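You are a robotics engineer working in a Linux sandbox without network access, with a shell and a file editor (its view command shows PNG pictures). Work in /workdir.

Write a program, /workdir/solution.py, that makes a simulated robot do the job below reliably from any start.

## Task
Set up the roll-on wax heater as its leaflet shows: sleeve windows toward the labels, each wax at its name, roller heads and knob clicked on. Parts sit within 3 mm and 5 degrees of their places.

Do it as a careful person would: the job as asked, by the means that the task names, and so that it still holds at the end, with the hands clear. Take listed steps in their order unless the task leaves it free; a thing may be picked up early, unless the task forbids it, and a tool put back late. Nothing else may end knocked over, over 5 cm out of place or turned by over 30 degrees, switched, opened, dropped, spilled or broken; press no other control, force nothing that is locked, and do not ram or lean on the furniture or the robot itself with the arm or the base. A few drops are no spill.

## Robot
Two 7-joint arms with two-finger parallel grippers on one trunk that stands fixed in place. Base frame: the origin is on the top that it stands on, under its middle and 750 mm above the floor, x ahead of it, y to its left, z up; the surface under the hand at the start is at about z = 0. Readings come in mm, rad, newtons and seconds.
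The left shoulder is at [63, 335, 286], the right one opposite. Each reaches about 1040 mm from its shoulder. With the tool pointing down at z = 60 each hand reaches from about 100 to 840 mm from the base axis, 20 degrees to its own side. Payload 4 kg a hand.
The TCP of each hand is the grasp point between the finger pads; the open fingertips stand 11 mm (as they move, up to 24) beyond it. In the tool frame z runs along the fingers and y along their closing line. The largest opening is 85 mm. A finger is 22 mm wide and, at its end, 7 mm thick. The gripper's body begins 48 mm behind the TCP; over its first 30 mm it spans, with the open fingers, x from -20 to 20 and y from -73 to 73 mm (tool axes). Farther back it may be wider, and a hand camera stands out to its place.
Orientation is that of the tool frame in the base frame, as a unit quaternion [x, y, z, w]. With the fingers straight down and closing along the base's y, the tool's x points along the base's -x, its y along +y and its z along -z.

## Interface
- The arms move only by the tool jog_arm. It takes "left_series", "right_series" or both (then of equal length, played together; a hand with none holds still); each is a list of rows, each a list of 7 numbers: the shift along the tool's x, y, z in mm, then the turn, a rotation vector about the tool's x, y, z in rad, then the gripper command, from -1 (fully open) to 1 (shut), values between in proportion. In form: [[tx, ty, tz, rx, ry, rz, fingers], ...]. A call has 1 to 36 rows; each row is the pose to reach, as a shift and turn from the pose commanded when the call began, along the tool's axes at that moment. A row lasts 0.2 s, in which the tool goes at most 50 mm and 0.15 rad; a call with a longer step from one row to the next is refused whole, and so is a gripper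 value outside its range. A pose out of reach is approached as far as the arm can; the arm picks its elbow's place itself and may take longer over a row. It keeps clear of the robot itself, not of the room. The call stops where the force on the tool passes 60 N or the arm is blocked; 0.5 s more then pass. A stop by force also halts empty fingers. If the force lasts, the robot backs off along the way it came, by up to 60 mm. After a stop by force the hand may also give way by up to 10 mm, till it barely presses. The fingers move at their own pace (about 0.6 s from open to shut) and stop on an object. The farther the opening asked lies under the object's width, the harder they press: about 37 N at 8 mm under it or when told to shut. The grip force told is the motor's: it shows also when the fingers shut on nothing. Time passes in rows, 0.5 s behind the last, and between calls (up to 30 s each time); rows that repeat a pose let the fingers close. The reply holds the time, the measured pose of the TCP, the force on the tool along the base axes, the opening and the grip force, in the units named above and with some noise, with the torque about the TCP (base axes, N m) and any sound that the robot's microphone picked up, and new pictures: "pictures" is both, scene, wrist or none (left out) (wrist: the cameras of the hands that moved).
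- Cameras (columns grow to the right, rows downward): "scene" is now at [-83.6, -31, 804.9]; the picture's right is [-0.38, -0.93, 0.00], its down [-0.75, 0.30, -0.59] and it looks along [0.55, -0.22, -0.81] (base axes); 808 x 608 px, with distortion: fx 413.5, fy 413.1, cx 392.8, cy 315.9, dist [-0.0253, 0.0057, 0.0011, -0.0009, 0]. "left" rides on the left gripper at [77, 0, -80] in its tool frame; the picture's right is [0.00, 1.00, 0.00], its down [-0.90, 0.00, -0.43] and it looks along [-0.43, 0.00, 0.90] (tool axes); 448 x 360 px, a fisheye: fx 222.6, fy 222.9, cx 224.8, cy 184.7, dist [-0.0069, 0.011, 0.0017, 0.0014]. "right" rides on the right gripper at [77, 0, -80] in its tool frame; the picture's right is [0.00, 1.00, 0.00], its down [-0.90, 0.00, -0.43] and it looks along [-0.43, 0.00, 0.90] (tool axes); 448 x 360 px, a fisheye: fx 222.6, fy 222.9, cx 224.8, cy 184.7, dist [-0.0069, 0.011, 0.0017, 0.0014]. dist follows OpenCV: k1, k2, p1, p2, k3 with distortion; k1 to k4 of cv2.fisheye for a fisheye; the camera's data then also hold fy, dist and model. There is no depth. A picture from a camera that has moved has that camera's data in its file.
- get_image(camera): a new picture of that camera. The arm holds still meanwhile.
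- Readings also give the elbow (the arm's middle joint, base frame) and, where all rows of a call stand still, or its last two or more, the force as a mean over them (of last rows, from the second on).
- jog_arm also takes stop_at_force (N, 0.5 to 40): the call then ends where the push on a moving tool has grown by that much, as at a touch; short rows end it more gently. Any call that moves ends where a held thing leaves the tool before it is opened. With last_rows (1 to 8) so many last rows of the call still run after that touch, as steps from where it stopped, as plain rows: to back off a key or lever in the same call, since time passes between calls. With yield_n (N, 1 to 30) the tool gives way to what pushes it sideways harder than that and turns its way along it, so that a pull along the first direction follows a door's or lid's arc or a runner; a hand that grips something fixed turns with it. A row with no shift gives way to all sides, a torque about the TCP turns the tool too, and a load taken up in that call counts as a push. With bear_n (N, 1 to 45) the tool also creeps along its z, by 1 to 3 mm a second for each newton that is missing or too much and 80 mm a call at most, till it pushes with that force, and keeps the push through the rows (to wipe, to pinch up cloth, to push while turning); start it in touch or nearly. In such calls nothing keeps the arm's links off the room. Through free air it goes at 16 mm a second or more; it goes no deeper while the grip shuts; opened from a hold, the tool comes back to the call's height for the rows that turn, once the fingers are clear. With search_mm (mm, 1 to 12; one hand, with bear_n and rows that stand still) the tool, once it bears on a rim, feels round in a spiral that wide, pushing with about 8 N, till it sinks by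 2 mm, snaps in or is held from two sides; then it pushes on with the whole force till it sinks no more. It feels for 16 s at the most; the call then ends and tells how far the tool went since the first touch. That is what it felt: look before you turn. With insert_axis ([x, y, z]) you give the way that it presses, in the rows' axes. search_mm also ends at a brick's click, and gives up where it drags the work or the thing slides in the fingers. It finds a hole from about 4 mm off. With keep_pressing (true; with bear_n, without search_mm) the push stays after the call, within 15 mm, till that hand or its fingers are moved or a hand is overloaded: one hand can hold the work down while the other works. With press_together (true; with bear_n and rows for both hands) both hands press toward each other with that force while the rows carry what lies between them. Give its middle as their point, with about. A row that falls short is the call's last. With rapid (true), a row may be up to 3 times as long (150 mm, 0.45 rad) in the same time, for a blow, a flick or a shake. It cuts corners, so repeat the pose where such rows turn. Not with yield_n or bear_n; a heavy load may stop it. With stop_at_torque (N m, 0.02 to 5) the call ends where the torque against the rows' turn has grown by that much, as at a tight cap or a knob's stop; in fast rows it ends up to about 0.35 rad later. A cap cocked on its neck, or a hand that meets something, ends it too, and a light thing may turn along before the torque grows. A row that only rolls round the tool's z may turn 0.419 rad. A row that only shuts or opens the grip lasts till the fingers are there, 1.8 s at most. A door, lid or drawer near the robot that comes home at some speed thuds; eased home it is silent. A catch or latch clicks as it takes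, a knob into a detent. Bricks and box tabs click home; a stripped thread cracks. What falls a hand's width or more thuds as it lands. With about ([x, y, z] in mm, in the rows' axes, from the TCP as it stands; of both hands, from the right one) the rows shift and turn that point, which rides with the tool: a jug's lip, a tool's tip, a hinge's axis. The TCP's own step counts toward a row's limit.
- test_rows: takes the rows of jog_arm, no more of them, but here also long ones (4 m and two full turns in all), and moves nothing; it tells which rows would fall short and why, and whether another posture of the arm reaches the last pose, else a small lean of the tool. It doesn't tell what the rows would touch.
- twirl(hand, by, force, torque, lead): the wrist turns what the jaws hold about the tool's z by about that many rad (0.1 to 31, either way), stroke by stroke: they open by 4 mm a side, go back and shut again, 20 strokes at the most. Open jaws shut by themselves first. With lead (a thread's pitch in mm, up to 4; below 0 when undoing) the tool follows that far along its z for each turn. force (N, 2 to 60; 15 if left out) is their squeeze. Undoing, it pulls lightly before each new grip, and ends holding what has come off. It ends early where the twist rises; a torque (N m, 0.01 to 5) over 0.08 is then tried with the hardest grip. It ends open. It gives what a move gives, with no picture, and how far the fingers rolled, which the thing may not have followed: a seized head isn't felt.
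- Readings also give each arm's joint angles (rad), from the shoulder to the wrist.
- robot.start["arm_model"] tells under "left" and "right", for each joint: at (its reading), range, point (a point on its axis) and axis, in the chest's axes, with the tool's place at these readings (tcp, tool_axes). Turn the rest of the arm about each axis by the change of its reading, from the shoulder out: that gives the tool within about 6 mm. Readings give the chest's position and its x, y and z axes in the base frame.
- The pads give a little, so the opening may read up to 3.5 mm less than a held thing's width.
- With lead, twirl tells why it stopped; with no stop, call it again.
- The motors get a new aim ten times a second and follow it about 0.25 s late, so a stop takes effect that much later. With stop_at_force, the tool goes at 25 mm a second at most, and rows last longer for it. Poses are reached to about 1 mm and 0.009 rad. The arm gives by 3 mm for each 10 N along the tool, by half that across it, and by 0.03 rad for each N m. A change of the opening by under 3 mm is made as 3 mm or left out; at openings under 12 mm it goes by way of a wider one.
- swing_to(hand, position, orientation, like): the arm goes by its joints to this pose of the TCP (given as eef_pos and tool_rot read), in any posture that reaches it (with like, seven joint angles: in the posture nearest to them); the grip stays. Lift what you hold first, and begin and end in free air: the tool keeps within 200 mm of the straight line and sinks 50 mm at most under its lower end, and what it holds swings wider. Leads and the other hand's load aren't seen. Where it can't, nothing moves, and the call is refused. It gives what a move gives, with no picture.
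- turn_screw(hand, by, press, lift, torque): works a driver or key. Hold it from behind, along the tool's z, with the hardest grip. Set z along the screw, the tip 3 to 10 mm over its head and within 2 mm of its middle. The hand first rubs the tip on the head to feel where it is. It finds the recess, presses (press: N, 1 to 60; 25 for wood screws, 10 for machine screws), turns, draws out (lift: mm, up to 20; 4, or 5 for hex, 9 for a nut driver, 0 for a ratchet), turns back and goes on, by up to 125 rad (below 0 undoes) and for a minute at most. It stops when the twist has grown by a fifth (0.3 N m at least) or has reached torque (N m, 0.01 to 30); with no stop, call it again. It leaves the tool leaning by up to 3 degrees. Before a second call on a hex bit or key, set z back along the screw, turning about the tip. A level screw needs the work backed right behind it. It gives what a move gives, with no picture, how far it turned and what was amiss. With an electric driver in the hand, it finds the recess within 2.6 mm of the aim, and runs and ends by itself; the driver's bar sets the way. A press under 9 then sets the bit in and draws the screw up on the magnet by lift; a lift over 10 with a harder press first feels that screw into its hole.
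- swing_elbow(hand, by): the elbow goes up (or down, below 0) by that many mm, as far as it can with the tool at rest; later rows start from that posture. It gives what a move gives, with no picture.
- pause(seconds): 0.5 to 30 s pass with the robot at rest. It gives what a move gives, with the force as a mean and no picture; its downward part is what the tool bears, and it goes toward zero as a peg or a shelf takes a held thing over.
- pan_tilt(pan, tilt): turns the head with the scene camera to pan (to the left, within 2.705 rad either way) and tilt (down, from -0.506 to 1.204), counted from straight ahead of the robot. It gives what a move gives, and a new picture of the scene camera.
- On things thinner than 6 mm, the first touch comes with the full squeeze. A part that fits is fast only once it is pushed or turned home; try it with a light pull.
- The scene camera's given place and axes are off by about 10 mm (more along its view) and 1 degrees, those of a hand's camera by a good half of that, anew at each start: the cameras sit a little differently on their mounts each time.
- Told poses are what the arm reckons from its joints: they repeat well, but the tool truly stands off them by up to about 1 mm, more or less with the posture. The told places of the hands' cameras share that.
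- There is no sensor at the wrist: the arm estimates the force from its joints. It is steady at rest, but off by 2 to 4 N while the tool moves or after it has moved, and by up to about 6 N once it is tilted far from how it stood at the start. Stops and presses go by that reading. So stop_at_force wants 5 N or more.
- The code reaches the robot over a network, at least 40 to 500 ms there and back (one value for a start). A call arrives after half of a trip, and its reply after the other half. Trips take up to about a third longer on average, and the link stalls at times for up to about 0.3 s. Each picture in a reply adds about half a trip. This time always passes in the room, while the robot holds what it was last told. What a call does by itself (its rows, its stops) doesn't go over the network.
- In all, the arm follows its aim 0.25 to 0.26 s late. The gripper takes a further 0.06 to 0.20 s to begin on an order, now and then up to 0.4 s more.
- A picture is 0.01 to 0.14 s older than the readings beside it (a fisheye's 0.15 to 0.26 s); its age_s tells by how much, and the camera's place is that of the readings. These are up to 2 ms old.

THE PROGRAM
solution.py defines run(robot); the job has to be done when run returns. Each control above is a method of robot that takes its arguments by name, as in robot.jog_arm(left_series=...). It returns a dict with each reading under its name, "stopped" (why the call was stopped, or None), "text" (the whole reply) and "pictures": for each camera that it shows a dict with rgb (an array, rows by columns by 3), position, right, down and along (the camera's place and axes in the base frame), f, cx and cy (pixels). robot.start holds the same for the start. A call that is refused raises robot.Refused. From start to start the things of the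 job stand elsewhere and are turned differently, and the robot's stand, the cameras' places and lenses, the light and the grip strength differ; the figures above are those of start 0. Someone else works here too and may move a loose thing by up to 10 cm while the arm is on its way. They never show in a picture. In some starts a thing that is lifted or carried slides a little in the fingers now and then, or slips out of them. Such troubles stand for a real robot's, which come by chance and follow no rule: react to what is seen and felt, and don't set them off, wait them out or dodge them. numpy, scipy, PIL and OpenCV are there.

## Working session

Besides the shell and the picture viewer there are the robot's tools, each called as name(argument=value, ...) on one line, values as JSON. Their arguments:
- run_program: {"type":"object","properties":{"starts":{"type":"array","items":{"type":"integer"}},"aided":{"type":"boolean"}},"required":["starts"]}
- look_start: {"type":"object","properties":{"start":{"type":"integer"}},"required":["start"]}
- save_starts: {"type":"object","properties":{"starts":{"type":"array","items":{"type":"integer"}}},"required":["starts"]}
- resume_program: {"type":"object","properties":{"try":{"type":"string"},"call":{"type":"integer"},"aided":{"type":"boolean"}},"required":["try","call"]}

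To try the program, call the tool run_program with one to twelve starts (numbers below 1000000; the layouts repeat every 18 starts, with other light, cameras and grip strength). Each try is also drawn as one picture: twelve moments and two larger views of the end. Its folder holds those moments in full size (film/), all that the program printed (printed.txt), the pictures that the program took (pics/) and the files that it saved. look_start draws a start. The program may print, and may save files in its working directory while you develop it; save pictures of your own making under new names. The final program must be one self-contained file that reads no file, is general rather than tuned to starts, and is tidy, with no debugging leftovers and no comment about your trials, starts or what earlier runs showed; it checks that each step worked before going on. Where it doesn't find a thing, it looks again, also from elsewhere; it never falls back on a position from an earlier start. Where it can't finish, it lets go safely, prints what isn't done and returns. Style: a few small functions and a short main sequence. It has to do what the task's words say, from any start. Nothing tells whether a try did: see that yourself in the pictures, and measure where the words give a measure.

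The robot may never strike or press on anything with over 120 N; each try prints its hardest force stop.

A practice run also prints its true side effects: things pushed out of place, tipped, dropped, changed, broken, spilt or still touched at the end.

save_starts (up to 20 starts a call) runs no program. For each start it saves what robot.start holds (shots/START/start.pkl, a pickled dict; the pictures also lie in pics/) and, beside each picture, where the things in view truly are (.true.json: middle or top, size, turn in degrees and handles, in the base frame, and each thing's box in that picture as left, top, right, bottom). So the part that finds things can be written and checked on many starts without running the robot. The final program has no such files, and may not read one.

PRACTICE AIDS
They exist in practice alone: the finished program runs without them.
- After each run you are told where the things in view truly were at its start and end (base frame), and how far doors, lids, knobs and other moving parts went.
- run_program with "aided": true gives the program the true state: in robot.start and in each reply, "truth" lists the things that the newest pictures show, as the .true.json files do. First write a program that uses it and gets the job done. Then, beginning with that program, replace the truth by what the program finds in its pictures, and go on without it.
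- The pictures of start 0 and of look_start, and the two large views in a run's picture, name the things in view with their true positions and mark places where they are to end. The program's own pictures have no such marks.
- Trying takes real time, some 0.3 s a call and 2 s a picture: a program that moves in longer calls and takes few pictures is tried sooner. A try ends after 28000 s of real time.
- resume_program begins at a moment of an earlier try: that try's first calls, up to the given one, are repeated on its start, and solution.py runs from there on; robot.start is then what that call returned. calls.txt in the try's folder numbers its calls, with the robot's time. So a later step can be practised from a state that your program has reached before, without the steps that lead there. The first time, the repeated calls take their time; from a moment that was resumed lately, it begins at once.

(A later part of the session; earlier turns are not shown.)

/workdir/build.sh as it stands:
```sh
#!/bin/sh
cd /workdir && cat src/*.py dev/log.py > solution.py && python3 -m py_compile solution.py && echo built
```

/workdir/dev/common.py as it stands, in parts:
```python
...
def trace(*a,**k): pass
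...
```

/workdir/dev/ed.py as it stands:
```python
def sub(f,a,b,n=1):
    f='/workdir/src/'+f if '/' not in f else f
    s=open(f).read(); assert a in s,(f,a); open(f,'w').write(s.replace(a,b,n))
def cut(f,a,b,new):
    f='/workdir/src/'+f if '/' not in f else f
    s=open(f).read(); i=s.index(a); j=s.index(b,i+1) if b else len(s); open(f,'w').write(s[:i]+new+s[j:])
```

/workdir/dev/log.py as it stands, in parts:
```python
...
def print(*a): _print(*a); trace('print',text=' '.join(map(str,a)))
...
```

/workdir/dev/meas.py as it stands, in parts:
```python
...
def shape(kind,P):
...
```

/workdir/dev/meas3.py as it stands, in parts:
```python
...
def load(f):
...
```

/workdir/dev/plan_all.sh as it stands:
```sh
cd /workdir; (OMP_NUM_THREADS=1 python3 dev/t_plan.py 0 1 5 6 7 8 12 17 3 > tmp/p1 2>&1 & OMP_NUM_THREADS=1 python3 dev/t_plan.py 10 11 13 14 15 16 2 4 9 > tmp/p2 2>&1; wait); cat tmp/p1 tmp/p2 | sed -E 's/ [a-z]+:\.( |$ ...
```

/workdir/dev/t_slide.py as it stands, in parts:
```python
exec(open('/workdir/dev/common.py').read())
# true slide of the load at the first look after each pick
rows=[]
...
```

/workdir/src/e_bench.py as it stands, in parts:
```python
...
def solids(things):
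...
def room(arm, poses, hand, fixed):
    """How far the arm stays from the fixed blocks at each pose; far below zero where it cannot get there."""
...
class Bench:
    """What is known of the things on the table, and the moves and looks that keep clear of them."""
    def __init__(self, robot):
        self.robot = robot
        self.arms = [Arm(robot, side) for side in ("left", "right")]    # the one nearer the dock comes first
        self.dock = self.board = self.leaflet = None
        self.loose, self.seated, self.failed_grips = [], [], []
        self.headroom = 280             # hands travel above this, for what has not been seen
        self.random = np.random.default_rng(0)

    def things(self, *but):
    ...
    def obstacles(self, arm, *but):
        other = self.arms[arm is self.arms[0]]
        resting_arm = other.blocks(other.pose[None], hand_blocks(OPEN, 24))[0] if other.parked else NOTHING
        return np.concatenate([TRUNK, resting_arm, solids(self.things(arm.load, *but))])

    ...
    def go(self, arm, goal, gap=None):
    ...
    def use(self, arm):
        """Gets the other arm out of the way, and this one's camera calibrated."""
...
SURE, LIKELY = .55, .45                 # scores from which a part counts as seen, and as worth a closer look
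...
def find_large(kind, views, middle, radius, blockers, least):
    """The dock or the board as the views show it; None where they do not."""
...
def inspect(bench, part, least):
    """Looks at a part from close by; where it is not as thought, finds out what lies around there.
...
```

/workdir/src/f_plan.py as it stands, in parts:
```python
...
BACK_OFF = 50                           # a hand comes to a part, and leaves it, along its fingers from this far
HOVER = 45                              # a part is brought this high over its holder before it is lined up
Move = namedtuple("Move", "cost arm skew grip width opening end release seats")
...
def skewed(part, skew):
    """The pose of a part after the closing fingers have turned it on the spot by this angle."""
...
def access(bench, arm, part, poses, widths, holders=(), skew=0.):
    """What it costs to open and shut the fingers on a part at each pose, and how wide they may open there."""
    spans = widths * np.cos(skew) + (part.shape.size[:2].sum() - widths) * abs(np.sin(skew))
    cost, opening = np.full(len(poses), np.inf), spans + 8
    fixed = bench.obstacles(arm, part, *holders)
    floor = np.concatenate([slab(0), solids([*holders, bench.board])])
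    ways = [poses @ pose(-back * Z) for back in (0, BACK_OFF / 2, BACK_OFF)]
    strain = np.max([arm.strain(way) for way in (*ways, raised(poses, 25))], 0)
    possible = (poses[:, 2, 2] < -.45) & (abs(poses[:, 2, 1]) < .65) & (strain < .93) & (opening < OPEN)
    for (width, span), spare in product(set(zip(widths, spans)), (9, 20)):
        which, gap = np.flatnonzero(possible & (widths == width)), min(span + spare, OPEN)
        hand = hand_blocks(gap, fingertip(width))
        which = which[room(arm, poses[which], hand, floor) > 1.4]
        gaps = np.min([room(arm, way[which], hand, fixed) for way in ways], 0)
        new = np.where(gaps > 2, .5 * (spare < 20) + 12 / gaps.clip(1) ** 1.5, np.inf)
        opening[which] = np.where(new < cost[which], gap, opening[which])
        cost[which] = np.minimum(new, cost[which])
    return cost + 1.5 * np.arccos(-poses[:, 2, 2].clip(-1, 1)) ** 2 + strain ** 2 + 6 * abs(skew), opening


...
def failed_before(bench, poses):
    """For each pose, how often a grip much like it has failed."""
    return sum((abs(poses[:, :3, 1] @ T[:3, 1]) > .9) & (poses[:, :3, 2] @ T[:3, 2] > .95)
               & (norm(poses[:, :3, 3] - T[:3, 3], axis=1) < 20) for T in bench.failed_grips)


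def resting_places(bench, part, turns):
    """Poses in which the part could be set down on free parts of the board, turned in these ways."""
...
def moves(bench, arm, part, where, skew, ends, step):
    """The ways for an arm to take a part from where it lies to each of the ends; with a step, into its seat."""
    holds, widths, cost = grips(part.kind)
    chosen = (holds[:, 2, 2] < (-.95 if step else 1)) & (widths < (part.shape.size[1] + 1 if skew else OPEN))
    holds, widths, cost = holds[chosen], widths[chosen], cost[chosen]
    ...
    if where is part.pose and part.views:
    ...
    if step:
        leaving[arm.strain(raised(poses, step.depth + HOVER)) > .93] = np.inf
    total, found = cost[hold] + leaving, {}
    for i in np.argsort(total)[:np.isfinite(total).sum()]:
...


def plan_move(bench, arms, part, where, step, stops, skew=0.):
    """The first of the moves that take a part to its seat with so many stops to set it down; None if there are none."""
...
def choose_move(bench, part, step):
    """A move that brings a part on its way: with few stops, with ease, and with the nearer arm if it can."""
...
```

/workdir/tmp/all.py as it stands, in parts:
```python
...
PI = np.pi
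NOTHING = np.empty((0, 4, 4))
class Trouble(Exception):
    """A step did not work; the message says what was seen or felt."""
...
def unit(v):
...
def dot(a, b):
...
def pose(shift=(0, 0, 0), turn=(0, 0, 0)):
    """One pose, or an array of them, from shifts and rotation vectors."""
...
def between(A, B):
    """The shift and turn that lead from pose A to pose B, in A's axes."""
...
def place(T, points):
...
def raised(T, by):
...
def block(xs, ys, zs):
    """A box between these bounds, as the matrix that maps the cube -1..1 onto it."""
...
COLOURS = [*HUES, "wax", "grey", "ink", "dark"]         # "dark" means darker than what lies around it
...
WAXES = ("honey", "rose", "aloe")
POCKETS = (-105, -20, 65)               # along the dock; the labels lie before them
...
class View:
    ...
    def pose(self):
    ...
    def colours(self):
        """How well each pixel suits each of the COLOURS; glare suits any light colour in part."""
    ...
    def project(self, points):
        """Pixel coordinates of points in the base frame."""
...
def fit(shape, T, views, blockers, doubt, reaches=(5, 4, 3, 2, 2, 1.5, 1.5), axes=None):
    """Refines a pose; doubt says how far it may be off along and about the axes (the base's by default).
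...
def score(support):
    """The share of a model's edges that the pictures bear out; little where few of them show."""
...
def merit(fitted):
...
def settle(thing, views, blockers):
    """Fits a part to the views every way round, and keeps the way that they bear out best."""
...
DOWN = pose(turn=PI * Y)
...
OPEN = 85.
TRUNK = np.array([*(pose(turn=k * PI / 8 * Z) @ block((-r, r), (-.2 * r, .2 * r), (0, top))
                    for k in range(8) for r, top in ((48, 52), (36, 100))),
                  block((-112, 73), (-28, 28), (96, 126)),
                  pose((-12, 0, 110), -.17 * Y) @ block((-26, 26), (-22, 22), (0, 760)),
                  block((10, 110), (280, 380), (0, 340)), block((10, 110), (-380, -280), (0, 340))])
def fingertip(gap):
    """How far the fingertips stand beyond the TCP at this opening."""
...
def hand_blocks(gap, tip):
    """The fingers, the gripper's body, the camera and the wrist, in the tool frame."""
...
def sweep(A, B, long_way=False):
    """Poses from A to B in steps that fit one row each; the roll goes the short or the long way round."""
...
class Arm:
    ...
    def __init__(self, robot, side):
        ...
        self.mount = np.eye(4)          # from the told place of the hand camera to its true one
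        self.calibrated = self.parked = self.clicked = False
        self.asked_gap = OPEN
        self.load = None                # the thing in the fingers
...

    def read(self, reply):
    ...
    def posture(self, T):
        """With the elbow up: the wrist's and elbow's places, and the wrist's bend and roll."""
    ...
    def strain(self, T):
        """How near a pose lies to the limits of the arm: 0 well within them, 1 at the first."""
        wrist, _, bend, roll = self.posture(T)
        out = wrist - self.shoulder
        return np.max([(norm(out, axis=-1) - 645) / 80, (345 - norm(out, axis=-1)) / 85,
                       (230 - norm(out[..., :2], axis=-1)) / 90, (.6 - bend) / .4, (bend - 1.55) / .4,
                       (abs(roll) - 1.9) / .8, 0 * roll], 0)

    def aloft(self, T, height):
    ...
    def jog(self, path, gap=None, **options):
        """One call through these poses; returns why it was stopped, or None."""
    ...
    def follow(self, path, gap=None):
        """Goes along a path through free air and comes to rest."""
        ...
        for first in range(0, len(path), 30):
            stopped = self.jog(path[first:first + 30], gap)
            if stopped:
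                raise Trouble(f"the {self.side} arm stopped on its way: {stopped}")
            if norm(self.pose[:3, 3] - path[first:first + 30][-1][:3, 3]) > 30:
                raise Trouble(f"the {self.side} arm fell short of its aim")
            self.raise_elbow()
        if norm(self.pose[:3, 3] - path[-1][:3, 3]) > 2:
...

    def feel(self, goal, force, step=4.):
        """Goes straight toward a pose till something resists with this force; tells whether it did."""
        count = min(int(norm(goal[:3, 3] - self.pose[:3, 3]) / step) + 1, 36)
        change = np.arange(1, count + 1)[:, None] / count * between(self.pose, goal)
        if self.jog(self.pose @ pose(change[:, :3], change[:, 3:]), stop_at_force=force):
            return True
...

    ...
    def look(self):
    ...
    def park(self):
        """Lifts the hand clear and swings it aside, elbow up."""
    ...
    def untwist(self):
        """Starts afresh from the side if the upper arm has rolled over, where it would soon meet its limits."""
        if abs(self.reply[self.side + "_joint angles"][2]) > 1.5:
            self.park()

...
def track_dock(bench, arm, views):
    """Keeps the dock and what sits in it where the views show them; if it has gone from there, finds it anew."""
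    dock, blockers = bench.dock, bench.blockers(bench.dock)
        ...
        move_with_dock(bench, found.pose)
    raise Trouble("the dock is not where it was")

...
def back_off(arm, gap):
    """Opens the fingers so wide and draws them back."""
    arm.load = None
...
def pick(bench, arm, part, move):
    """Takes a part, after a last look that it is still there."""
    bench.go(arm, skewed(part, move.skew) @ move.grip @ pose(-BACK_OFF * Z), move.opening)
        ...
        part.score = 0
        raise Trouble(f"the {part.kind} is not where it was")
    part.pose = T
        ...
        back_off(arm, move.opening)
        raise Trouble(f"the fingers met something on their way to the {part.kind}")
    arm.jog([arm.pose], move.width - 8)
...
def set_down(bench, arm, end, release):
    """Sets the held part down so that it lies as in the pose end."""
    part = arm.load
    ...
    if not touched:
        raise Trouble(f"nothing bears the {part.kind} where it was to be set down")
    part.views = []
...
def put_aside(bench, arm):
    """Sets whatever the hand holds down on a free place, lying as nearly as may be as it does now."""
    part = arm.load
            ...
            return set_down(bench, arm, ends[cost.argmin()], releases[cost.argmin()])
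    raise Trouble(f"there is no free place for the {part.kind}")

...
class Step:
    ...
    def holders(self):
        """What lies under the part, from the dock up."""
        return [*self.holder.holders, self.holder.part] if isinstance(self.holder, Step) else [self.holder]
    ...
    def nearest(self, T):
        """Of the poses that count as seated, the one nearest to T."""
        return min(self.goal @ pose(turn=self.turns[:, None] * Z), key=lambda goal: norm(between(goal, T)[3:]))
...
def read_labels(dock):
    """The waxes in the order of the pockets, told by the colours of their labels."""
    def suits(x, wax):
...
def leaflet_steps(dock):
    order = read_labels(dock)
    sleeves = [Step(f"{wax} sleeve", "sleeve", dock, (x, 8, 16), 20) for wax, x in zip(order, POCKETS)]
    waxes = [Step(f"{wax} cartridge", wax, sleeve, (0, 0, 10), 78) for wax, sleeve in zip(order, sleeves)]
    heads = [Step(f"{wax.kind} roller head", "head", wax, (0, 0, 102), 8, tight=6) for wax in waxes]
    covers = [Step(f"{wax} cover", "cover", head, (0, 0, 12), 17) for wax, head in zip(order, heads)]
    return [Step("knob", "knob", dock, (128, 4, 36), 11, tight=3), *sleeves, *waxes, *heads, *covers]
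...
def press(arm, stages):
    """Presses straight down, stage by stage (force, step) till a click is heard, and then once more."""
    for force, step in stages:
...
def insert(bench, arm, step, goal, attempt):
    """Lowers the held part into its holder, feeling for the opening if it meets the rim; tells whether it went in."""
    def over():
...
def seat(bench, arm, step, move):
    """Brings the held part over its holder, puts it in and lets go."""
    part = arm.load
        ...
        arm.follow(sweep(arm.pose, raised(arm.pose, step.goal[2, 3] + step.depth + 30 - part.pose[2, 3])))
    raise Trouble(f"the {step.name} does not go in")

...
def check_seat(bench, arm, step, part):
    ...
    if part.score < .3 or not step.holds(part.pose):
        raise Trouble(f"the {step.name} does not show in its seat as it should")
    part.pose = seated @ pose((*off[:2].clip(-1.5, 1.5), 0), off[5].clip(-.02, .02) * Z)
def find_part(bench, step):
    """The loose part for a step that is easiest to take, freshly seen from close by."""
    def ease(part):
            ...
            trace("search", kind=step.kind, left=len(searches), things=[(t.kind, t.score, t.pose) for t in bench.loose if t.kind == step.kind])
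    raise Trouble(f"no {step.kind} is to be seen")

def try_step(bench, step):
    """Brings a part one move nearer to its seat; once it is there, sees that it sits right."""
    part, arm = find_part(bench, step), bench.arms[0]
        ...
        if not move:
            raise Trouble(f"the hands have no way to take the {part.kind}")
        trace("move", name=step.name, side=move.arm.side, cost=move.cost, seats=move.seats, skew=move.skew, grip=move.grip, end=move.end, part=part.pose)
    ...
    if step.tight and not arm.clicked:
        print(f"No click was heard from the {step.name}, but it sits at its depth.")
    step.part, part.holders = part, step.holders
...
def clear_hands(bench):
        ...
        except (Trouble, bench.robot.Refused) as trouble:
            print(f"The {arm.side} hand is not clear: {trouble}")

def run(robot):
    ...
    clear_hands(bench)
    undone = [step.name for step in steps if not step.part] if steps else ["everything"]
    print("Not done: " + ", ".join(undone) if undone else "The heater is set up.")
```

```bash
cd /workdir && cp -r src tmp/src_015 && python3 - <<'EOF'
exec(open('dev/ed.py').read())
# arm
sub('d_arm.py','''        wrist, _, bend, roll = self.posture(T)
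        out = wrist - self.shoulder
        return np.max([(norm(out, axis=-1) - 645) / 80, (345 - norm(out, axis=-1)) / 85,
                       (230 - norm(out[..., :2], axis=-1)) / 90, (.6 - bend) / .4, (bend - 1.55) / .4,
                       (abs(roll) - 1.9) / .8, 0 * roll], 0)
''','''        wrist, elbow, bend, roll = self.posture(T)
        out, tool, upper = wrist - self.shoulder, T[..., :3, 3] - self.shoulder, unit(elbow - self.shoulder)
        off_upper_arm = norm(tool - upper * dot(tool, upper).clip(0)[..., None], axis=-1)
        return np.max([(norm(out, axis=-1) - 645) / 80, (345 - norm(out, axis=-1)) / 85,
                       (260 - norm(out[..., :2], axis=-1)) / 90, (abs(np.arctan2(out[..., 1], out[..., 0])) - 2.2) / .5,
                       (200 - off_upper_arm) / 90, (.6 - bend) / .4, (bend - 1.55) / .4, (abs(roll) - 1.9) / .8, 0 * roll], 0)
''')
sub('d_arm.py','''        self.calibrated = self.parked = self.clicked = False
''','''        self.calibrated = self.parked = self.stuck = self.clicked = False
        self.snags = NOTHING            # blocks at the places where it got stuck
''')
sub('d_arm.py','''            stopped = self.jog(path[first:first + 30], gap)
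            if stopped:
                raise Trouble(f"the {self.side} arm stopped on its way: {stopped}")
            if norm(self.pose[:3, 3] - path[first:first + 30][-1][:3, 3]) > 30:
                raise Trouble(f"the {self.side} arm fell short of its aim")
''','''            stretch = path[first:first + 30]
            stopped = self.jog(stretch, gap)
            if stopped or norm(self.pose[:3, 3] - stretch[-1][:3, 3]) > 30:
                self.stuck, self.snags = True, np.array([*self.snags[-2:], self.pose @ block(*[(-10, 10)] * 3)])
                raise Trouble(f"the {self.side} arm stopped on its way: {stopped or 'it fell short'}")
''')
sub('d_arm.py','''        count = min(int(norm(goal[:3, 3] - self.pose[:3, 3]) / step) + 1, 36)
        change = np.arange(1, count + 1)[:, None] / count * between(self.pose, goal)
''','''        way = between(self.pose, goal)
        count = min(int(max(norm(way[:3]) / step, norm(way[3:]) / .05)) + 1, 36)
        change = np.arange(1, count + 1)[:, None] / count * way
''')
sub('d_arm.py','''        """Starts afresh from the side if the upper arm has rolled over, where it would soon meet its limits."""
        if abs(self.reply[self.side + "_joint angles"][2]) > 1.5:
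            self.park()''','''        """Starts afresh from the side if it got stuck, or if the upper arm has rolled over toward its limits."""
        if self.stuck or abs(self.reply[self.side + "_joint angles"][2]) > 1.5:
            self.stuck = False
            self.park()
''')
sub('e_bench.py',"[TRUNK, resting_arm, solids(","[TRUNK, resting_arm, arm.snags, solids(")
sub('e_bench.py',"self.failed_grips","self.failed_holds")
# planner
sub('f_plan.py',"bench.failed_grips","bench.failed_holds")
sub('f_plan.py','"""For each pose, how often a grip much like it has failed."""','"""For each pose, how often taking or seating a part has failed with the tool much like that."""')
sub('f_plan.py','''        which = which[room(arm, poses[which], hand, floor) > 1.4]
''','''        which = which[room(arm, poses[which], np.concatenate([hand, hand_blocks(width, fingertip(width))[:8]]), floor) > 1.4]
''')
sub('f_plan.py',"(*ways, raised(poses, 25))","(*ways, raised(poses, HOVER))")
sub('f_plan.py',"HOVER = 45                              # a part is brought this high over its holder before it is lined up","HOVER = 45                              # a part is brought this high over its place before it is looked at")
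sub('f_plan.py','''        leaving[arm.strain(raised(poses, step.depth + HOVER)) > .93] = np.inf
''','''        leaving += np.where(arm.strain(raised(poses, step.depth + HOVER)) > .93, np.inf, 1.5 * failed_before(bench, poses))
''')
EOF
cat > src/g_job.py <<'EOF'


# ---------------------------------------------------------------- taking and putting

def move_with_dock(bench, where):
    shift = where @ inv(bench.dock.pose)
    for thing in (bench.dock, *bench.seated):
        thing.pose = shift @ thing.pose


def track_dock(bench, arm, views):
    """Keeps the dock and what sits in it where the views show them; if it has gone from there, finds it anew."""
    dock, blockers = bench.dock, bench.blockers(bench.dock)
    T, support = fit(dock.shape, dock.pose, views, blockers, (3, 3, .1, .0005, .0005, .02))
    trace("dock", n=len(support), score=score(support), off=between(dock.pose, T))
    if len(support) < 40 or score(support) > .35:
        return move_with_dock(bench, T)
    views = bench.views(arm, dock.middle, 350, dock.pose[:3, 0], 3, dock, *bench.seated, slant=.36)
    found = find_large("dock", views, dock.middle, 300, bench.blockers(dock, *bench.seated), .45)
    if found:
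        move_with_dock(bench, found.pose)
    raise Trouble("the dock is not where it was")


def see_load(bench, arm, view):
    """Finds from a picture how the part sits in the fingers, for it may have slid down or swung."""
    part, blockers = arm.load, bench.blockers(arm.load)
    downward = arm.pose @ pose(turn=np.arctan2(-arm.pose[2, 0], -arm.pose[2, 2]) * Y)

    def refit(x, z, turn):
        start = downward @ pose((x, 0, z), turn * Y) @ inv(downward) @ part.pose
        return fit(part.shape, start, [view], blockers, (5, .3, 5, .005, .15, .005), (9, 6, 4, 3, 2, 2, 1.5), arm.pose)

    def worth(fitted):
        slide = between(arm.pose, fitted[0] @ inv(arm.grip))
        return merit(fitted) - .2 * norm(slide[:3]) - 12 * norm(slide[3:])

    kept = fit(part.shape, part.pose, [view], blockers, (.8, .3, .8, .005, .012, .005), (3, 2, 2, 1.5), arm.pose)
    slides = product((0, -6, 6), range(-7, 36, 7), (0, -.2, .2, -.45, .45)) if score(kept[1]) < .6 else [(0, 0, 0)]
    slid = max((refit(*slide) for slide in slides), key=worth)
    T, support = slid if score(slid[1]) > max(score(kept[1]) + .06, .45) and worth(slid) > merit(kept) + 2 else kept
    trace("load", n=len(support), kept=score(kept[1]), slid=score(slid[1]), off=between(arm.pose, T @ inv(arm.grip)))
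    if score(support) > .3:
        part.pose, arm.grip = T, inv(arm.pose) @ T


def aim(bench, arm, end, holders=()):
    """The tool's pose that puts the held part at the pose end, if the hand still has room there."""
    goal = end @ inv(arm.grip)
    shut, opened = (hand_blocks(arm.gap + spare, fingertip(arm.gap)) for spare in (0, 8))
    if (room(arm, goal[None], opened, bench.obstacles(arm, *holders))[0] < 1
            or room(arm, goal[None], shut, solids([*holders, bench.board]))[0] < -2):
        raise Trouble(f"the {arm.load.kind} has slid so that the hand has no room to put it in its place")
    return goal


def back_off(arm, gap):
    """Opens the fingers so wide and draws them back."""
    arm.load = None
    arm.jog([arm.pose], gap)
    arm.follow(sweep(arm.pose, arm.pose @ pose(-BACK_OFF * Z)))


def give_up_grip(bench, arm, goal, opening, why):
    bench.failed_holds.append(goal)
    back_off(arm, opening)
    raise Trouble(why)


def pick(bench, arm, part, move):
    """Takes a part, after a last look that it is still there."""
    bench.go(arm, skewed(part, move.skew) @ move.grip @ pose(-BACK_OFF * Z), move.opening)
    T, support = fit(part.shape, part.pose, [arm.look()], bench.blockers(part), (1.5, 1.5, .5, .01, .01, .04))
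    trace("pick", n=len(support), score=score(support), off=between(part.pose, T))
    if score(support) < .6 * part.score:
        part.score = 0
        raise Trouble(f"the {part.kind} is not where it was")
    part.pose = T
    goal = skewed(part, move.skew) @ move.grip
    arm.follow(sweep(arm.pose, goal @ pose(-(BACK_OFF - 10) * Z)))
    if arm.feel(goal, 9) and norm(arm.pose[:3, 3] - goal[:3, 3]) > 2.5:
        give_up_grip(bench, arm, goal, move.opening, f"the fingers met something on their way to the {part.kind}")
    arm.jog([arm.pose], move.width - 8)
    trace("shut", gap=arm.gap, off=between(goal, arm.pose))
    if not -4 < arm.gap - move.width < 2.5 + 35 * abs(move.skew):
        give_up_grip(bench, arm, goal, move.opening, f"the fingers shut to {arm.gap:.0f} mm, which is not the {part.kind}")
    arm.load, arm.grip = part, inv(move.grip)
    lift = 25 + min(1.5 * part.shape.size[2], 70) * bool(part.holders)
    part.holders = []
    arm.follow(sweep(arm.pose, raised(arm.pose, lift)))


def set_down(bench, arm, end, release):
    """Sets the held part down so that it lies as in the pose end."""
    part = arm.load
    bench.go(arm, raised(end, HOVER) @ inv(arm.grip))
    see_load(bench, arm, arm.look())
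    goal = aim(bench, arm, end)
    arm.follow(sweep(arm.pose, raised(goal, HOVER)))
    touched = arm.feel(raised(goal, 8), 9) or arm.feel(raised(goal, -20), 6, 1.5)
    trace("down", touched=touched, off=between(goal, arm.pose))
    if not touched:
        raise Trouble(f"nothing bears the {part.kind} where it was to be set down")
    part.views = []
    back_off(arm, release)


def put_aside(bench, arm):
    """Sets whatever the hand holds down on a free place, lying as nearly as may be as it does now."""
    part = arm.load
    turns = [Rotation.align_vectors(Z * np.sign(part.pose[2, axis] + 1e-6), np.eye(3)[axis])[0].as_rotvec()
             for axis in np.argsort(-abs(part.pose[2, :3]))[:2]]
    for lift in (0, 5, 12):
        ends = raised(resting_places(bench, part, turns), lift)
        cost, releases = access(bench, arm, part, ends @ inv(arm.grip), np.full(len(ends), arm.gap))
        if np.isfinite(cost).any():
            best = np.argmin(cost + bench.random.random(len(cost)))
            return set_down(bench, arm, ends[best], releases[best])
    raise Trouble(f"there is no free place for the {part.kind}")


# ---------------------------------------------------------------- the steps of the leaflet

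class Step:
    """One part to be seated at an offset in its holder, which is the dock or the part of an earlier step.

    Over its seat it meets the holder's rim at the height depth, and is caught in it below the height caught.
    """

    def __init__(self, name, kind, holder, offset, depth, caught, clicks=False):
        self.name, self.kind, self.holder, self.offset = name, kind, holder, offset
        self.depth, self.caught, self.clicks = depth, caught, clicks
        self.turns = np.arange(0, 2 * PI, {"knob": PI / 6, "sleeve": 2 * PI}.get(kind, PI))    # that change nothing
        self.part, self.clicked, self.tries = None, False, 0

    @property
    def holders(self):
        """What lies under the part, from the dock up."""
        return [*self.holder.holders, self.holder.part] if isinstance(self.holder, Step) else [self.holder]

    @property
    def goal(self):
        return self.holders[-1].pose @ pose(self.offset)

    def nearest(self, T):
        """Of the poses that count as seated, the one nearest to T."""
        return min(self.goal @ pose(turn=self.turns[:, None] * Z), key=lambda goal: norm(between(goal, T)[3:]))

    def height(self, T):
        return T[2, 3] - self.goal[2, 3]

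    def holds(self, T, height=3):
        """Whether a part that is seen at T sits in this seat, or at most so much over it; a click counts for much."""
        rim = pose(self.depth * Z)
        off = between(self.nearest(T) @ rim, T @ rim) / (2 if self.clicked else 1)
        return norm(off[:2]) < 4 and -3 < off[2] < height and norm(off[3:5]) < .09 and (abs(off[5]) < .09 or self.kind == "knob")


def read_labels(dock):
    """The waxes in the order of the pockets, told by the colours of their labels."""
    def suits(x, wax):
        points = place(dock.pose, np.array([(x + dx, dy, 36.) for dx in range(-24, 25, 4) for dy in (-35, -19)]))
        return sum(cv2.remap(view.colours[COLOURS.index(wax)], np.float32(view.project(points[None])), None,
                             cv2.INTER_NEAREST).mean() for view in dock.views)

    return max(permutations(WAXES), key=lambda order: sum(map(suits, POCKETS, order)))


def leaflet_steps(dock):
    order = read_labels(dock)
    knob = Step("knob", "knob", dock, (128, 4, 36), 11, 4, clicks=True)
    sleeves = [Step(f"{wax} sleeve", "sleeve", dock, (x, 8, 16), 20, 10) for wax, x in zip(order, POCKETS)]
    waxes = [Step(f"{wax} cartridge", wax, sleeve, (0, 0, 10), 78, 58) for wax, sleeve in zip(order, sleeves)]
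    heads = [Step(f"{wax.kind} roller head", "head", wax, (0, 0, 102), 8, 7, clicks=True) for wax in waxes]
    covers = [Step(f"{wax} cover", "cover", head, (0, 0, 12), 17, 4) for wax, head in zip(order, heads)]
    return [knob, *sleeves, *waxes, *heads, *covers]


def see_holder(bench, arm, holder, view):
    """Where a holder shows in a picture; its edges lie close together, so the fit starts from several places."""
    blockers, doubt = bench.blockers(holder), (1.2, 1.2, .05, .0005, .0005, .015)
    fits = [fit(holder.shape, holder.pose @ pose(shift), [view], blockers, doubt, (2.5, 2, 1.5, 1.5))
            for shift in product((0, -3, 3), (0, -3, 3), [0])]
    T, support = max(fits, key=lambda fitted: score(fitted[1]) + .06 * (fitted is fits[0]))
    trace("holder", n=len(support), first=score(fits[0][1]), score=score(support), off=between(holder.pose, T))
    if len(support) > 20 and score(support) < .3:
        track_dock(bench, arm, [view])
        raise Trouble(f"the {holder.kind} does not show where it was")
    return T


def line_up(bench, arm, step):
    """Looks at the held part and its holder; gives the tool's pose that seats the part."""
    view, holder = arm.look(), step.holders[-1]
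    see_load(bench, arm, view)
    seen = see_holder(bench, arm, holder, view)
    return aim(bench, arm, seen @ inv(holder.pose) @ step.nearest(arm.load.pose), step.holders)


def press(arm, stages):
    """Presses straight down, stage by stage (force, step) till a click is heard, and then once more."""
    for force, step in stages:
        arm.feel(raised(arm.pose, -12 - force / 1.5), force, step)
        trace("press", force=force, z=arm.pose[2, 3], clicked=arm.clicked)
        if arm.clicked:
            arm.feel(raised(arm.pose, -25), 22, 1.5)
            return


def insert(bench, arm, step, attempt):
    """Lowers the held part into its holder, feeling for the opening if it meets the rim; tells whether it went in."""
    def over():
        return arm.pose[2, 3] - goal[2, 3]

    for height in (14, 5):
        goal = line_up(bench, arm, step)
        if arm.feel(raised(goal, step.depth + height), 9):
            trace("early", over=over())
            return False
        arm.follow([raised(goal, step.depth + height)])
    arm.clicked = False
    arm.feel(raised(goal, -8), 8, 2 if step.depth < 30 else 3)
    trace("touch", over=over(), off=between(goal, arm.pose))
    if over() > step.caught + (1 if attempt % 2 else 2.5):
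        arm.jog([arm.pose], bear_n=15, search_mm=3 + attempt, insert_axis=(-arm.pose[2, :3]).tolist())
        trace("spiral", over=over(), off=between(goal, arm.pose), why=str(arm.reply["stopped"])[29:80])
    if step.clicks and over() < step.caught + 2.5:
        press(arm, ((26, 1.3), (40, 1.3)))
    elif not step.clicks and 2 < over() < step.depth - 8:
        arm.feel(raised(arm.pose, -over() - 12), 15, 3)
    step.clicked = step.clicks and arm.clicked
    see_load(bench, arm, arm.look())
    trace("in", over=step.height(arm.load.pose), clicked=arm.clicked)
    return step.clicked or step.height(arm.load.pose) < step.caught


def seat(bench, arm, step, move):
    """Brings the held part over its holder, puts it in and lets go."""
    part = arm.load
    bench.go(arm, raised(move.end, step.depth + HOVER) @ inv(arm.grip))
    for attempt in range(4):
        if insert(bench, arm, step, attempt):
            part.pose, part.holders = raised(step.nearest(part.pose), step.height(part.pose)), step.holders
            return back_off(arm, move.release)
        arm.follow(sweep(arm.pose, raised(arm.pose, max(step.depth + 30 - step.height(part.pose), 20))))
    bench.failed_holds.append(move.end @ move.grip)
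    raise Trouble(f"the {step.name} does not go in")


def press_on_top(bench, arm, step, part):
    """Pushes a part home with the fingertips: shut ones, or on a sleeve one on each wall."""
    gap, top = 26 * (part.kind == "sleeve"), part.shape.points[:, 2].max()
    goals = step.nearest(part.pose) @ pose((top + fingertip(gap)) * Z, [0 * Z, PI * Z]) @ DOWN
    free = room(arm, goals, hand_blocks(gap, fingertip(gap)), bench.obstacles(arm, part, *step.holders))
    goal = goals[np.argmin(arm.strain(goals) + (free < 5))]
    above = raised(goal, max(step.height(part.pose), 0) + 30)
    bench.go(arm, above, gap)
    arm.clicked = False
    arm.feel(raised(goal, -5), 8 if step.clicks else 20, 3)
    trace("top", over=arm.pose[2, 3] - goal[2, 3])
    if step.clicks:
        press(arm, ((30, 1.3), (40, 1.3), (40, 4)))
        step.clicked = arm.clicked
    arm.follow(sweep(arm.pose, raised(above, 20)))


def sits(bench, arm, step, part):
    """Looks whether a part sits as it should, from the labels' side and in doubt from more; notes how it lies."""
    views, height = [arm.look()], step.height(part.pose)
    for direction in ((0, .7, -1), (.6, .2, -1), (-.6, .2, -1)):
        seated = step.nearest(part.pose)
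        view = bench.view(arm, place(seated, part.shape.middle), 190, bench.dock.pose[:3, :3] @ direction, part, *step.holders)
        views += [view] if view else []
        track_dock(bench, arm, views)
        blockers, starts = bench.blockers(part), raised(step.nearest(part.pose), np.array([0, height]))
        part.pose, support = max((fit(part.shape, T, views, blockers, (3, 3, 4, .05, .05, .1)) for T in starts), key=merit)
        part.score = score(support) if part.kind != "sleeve" else settle(part, views, blockers).score
        trace("check", score=part.score, off=between(step.nearest(part.pose), part.pose))
        if part.score > .35 and step.holds(part.pose):
            part.pose = step.nearest(part.pose)
            return True
    part.score *= part.score > .35
    return False


def find_part(bench, step):
    """The loose part for a step that is easiest to take, freshly seen from close by."""
    def ease(part):
        move = plan_move(bench, bench.arms[:1], part, part.pose, step, 0)
        return (move.cost if move else 20) + 10 * (part.score < SURE) - 50 * (part.holders == step.holders)

    searches = [search_from_head, search_on_heater, search_all_round, search_from_head]
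    for looks in range(14):
        lost = [part for part in bench.loose if not part.score]
        known = [part for part in bench.loose if part.kind == step.kind]
        if lost or known:
            part = inspect(bench, lost[0] if lost else min(known, key=ease), max(SURE - .015 * looks, LIKELY))
            trace("inspect", kind=step.kind, lost=bool(lost), found=part and (part.score, part.pose))
            if part:
                return part
        elif searches:
            searches.pop(0)(bench, step, LIKELY - .03 * (3 - len(searches)))
            trace("search", kind=step.kind, left=len(searches), things=[(t.kind, t.score, t.pose) for t in bench.loose if t.kind == step.kind])
    raise Trouble(f"no {step.kind} is to be seen")


def try_step(bench, step):
    """Brings a part one move nearer to its seat; once it is there, sees that it sits right."""
    for arm in bench.arms:
        if arm.load:
            put_aside(bench, arm)
    part, arm = find_part(bench, step), bench.arms[0]
    if not step.holds(part.pose, step.caught + 2):
        move = choose_move(bench, part, step)
        if not move:
            raise Trouble(f"the hands have no way to take the {part.kind}")
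        trace("move", name=step.name, side=move.arm.side, cost=move.cost, seats=move.seats, skew=move.skew, grip=move.grip, end=move.end, part=part.pose)
        arm, step.clicked = bench.use(move.arm), False
        pick(bench, arm, part, move)
        if not move.seats:
            return set_down(bench, arm, move.end, min(move.release - move.width + arm.gap, OPEN))
        seat(bench, arm, step, move)
    if not step.clicked and (step.clicks or step.height(part.pose) > 3):
        press_on_top(bench, arm, step, part)
    if not sits(bench, arm, step, part):
        raise Trouble(f"the {step.name} does not show in its seat as it should")
    if step.clicks and not step.clicked:
        print(f"No click was heard from the {step.name}, but it sits at its depth.")
    step.part, part.holders, arm.snags = part, step.holders, NOTHING
    bench.loose.remove(part)
    bench.seated.append(part)


def look_over(bench, step):
    """Looks again at a part that was seated, and takes its step up again if it has come out."""
    for arm in bench.arms:
        if arm.load:
            put_aside(bench, arm)
    part = step.part
    if not sits(bench, bench.use(bench.arms[0]), step, part):
        step.part = None
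        bench.seated.remove(part)
        bench.loose.append(part)
        raise Trouble("it no longer sits in its place")


def clear_hand(bench, arm):
    if arm.load:
        put_aside(bench, arm)
    arm.park()


def tried(name, action, bench, *arguments):
    """Tells whether an action went without trouble, and prints the trouble if not."""
    try:
        action(bench, *arguments)
    except (Trouble, bench.robot.Refused) as trouble:
        print(f"{name}: {trouble}")
        return False
    return True


def work_through(bench, steps):
    """Works on the first step that is not done, till all are or that one has been tried too often."""
    while (step := next((step for step in steps if not step.part), None)) and step.tries < 15:
        step.tries += 1
        if not tried(step.name, try_step, bench, step) and isinstance(step.holder, Step):
            tried(step.holder.name, look_over, bench, step.holder)


def run(robot):
    bench, steps = Bench(robot), []
    if any(tried("first look", take_stock, bench) for _ in range(3)):
        trace("stock", things=[(t.kind, t.score, t.pose) for t in bench.things() + [bench.board] if t], mount=bench.arms[0].mount)
        steps = leaflet_steps(bench.dock)
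        work_through(bench, steps)
        for step in steps:
            if step.part and step.kind in ("knob", "cover"):
                tried(step.name, look_over, bench, step)
        work_through(bench, steps)
    for arm in bench.arms:
        any(tried(f"{arm.side} hand", clear_hand, bench, arm) for _ in range(3))
    undone = [step.name for step in steps if not step.part] if steps else ["everything"]
    print("Not done: " + ", ".join(undone) if undone else "The heater is set up.")
EOF
./build.sh && sh dev/plan_all.sh | cut -c1-260
```

```text
built
0 ro:[4.1 45>45 w50]. al:[6.2 0>0 w50][3.8 45>45 w50].(6s) 
1 al:[4.2 35>60 w50]. co:[6.5 0>0 w56 o9/9] 
5 sl:[2.8 30>30 w38]. sl:[12.2 45>45 w62 o9/9][4.4 45>45 w62].(5s) al:[3.7 45>45 w50]. 
6 kn:[5.5 14>45 w30 o20/9]. 
7 kn:[4.9 45>45 w30].(4s) al:[5.5 0>0 w50][3.9 45>45 w50].(10s) co:[3.3 30>30 w56]. 
8 kn:[3.9 30>30 w30].(5s) sl:S0.20[8.6 60>60 w38]. ho:[4.9 0>0 w26][3.7 30>60 w26].(10s) ro:[3.4 45>45 w26]. al:[4.4 30>60 w50]. co:[3.3 30>30 w56]. co:[6.4 0>0 w56 o9/9]
12 
17 
3 
10 sl:S0.50[6.8 30>30 w38 o45/20]. ro:[6.2 30>30 w26][3.9 30>60 w26].(5s) al:[4.7 30>60 w50]. 
11 kn:[OTHER 5.8 15>15 w30] co:[4.9 45>45 w56]. co:[4.9 45>45 w56 o9/20]. co:[OTHER 5.5 2>15 w56].
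13 ho:[8.0 15>15 w50][4.8 30>60 w50]. 
14 sl:S0.35[6.7 45>45 w38 o27/20]. al:[4.8 35>60 w50]. 
15 kn:[3.7 15>30 w30].(5s) sl:[2.0 21>30 w38]. 
16 ho:[4.9 29>60 w50]. 
2 sl:[2.8 30>30 w62]. 
4 sl:[2.9 15>15 w62]. 
9 
```

```bash
cd /workdir && python3 - <<'EOF'
exec(open('dev/ed.py').read())
sub('g_job.py','''            trace("early", over=over())
            return False
''','''            trace("early", over=over())
            arm.grip = inv(arm.pose) @ raised(arm.load.pose, step.depth - step.height(arm.load.pose))   # it hangs lower
            return False
''')
sub('g_job.py',"arm.feel(raised(goal, -20), 6, 1.5)","arm.feel(raised(goal, -40), 6, 1.5)")
EOF
./build.sh
```

```text
built
```

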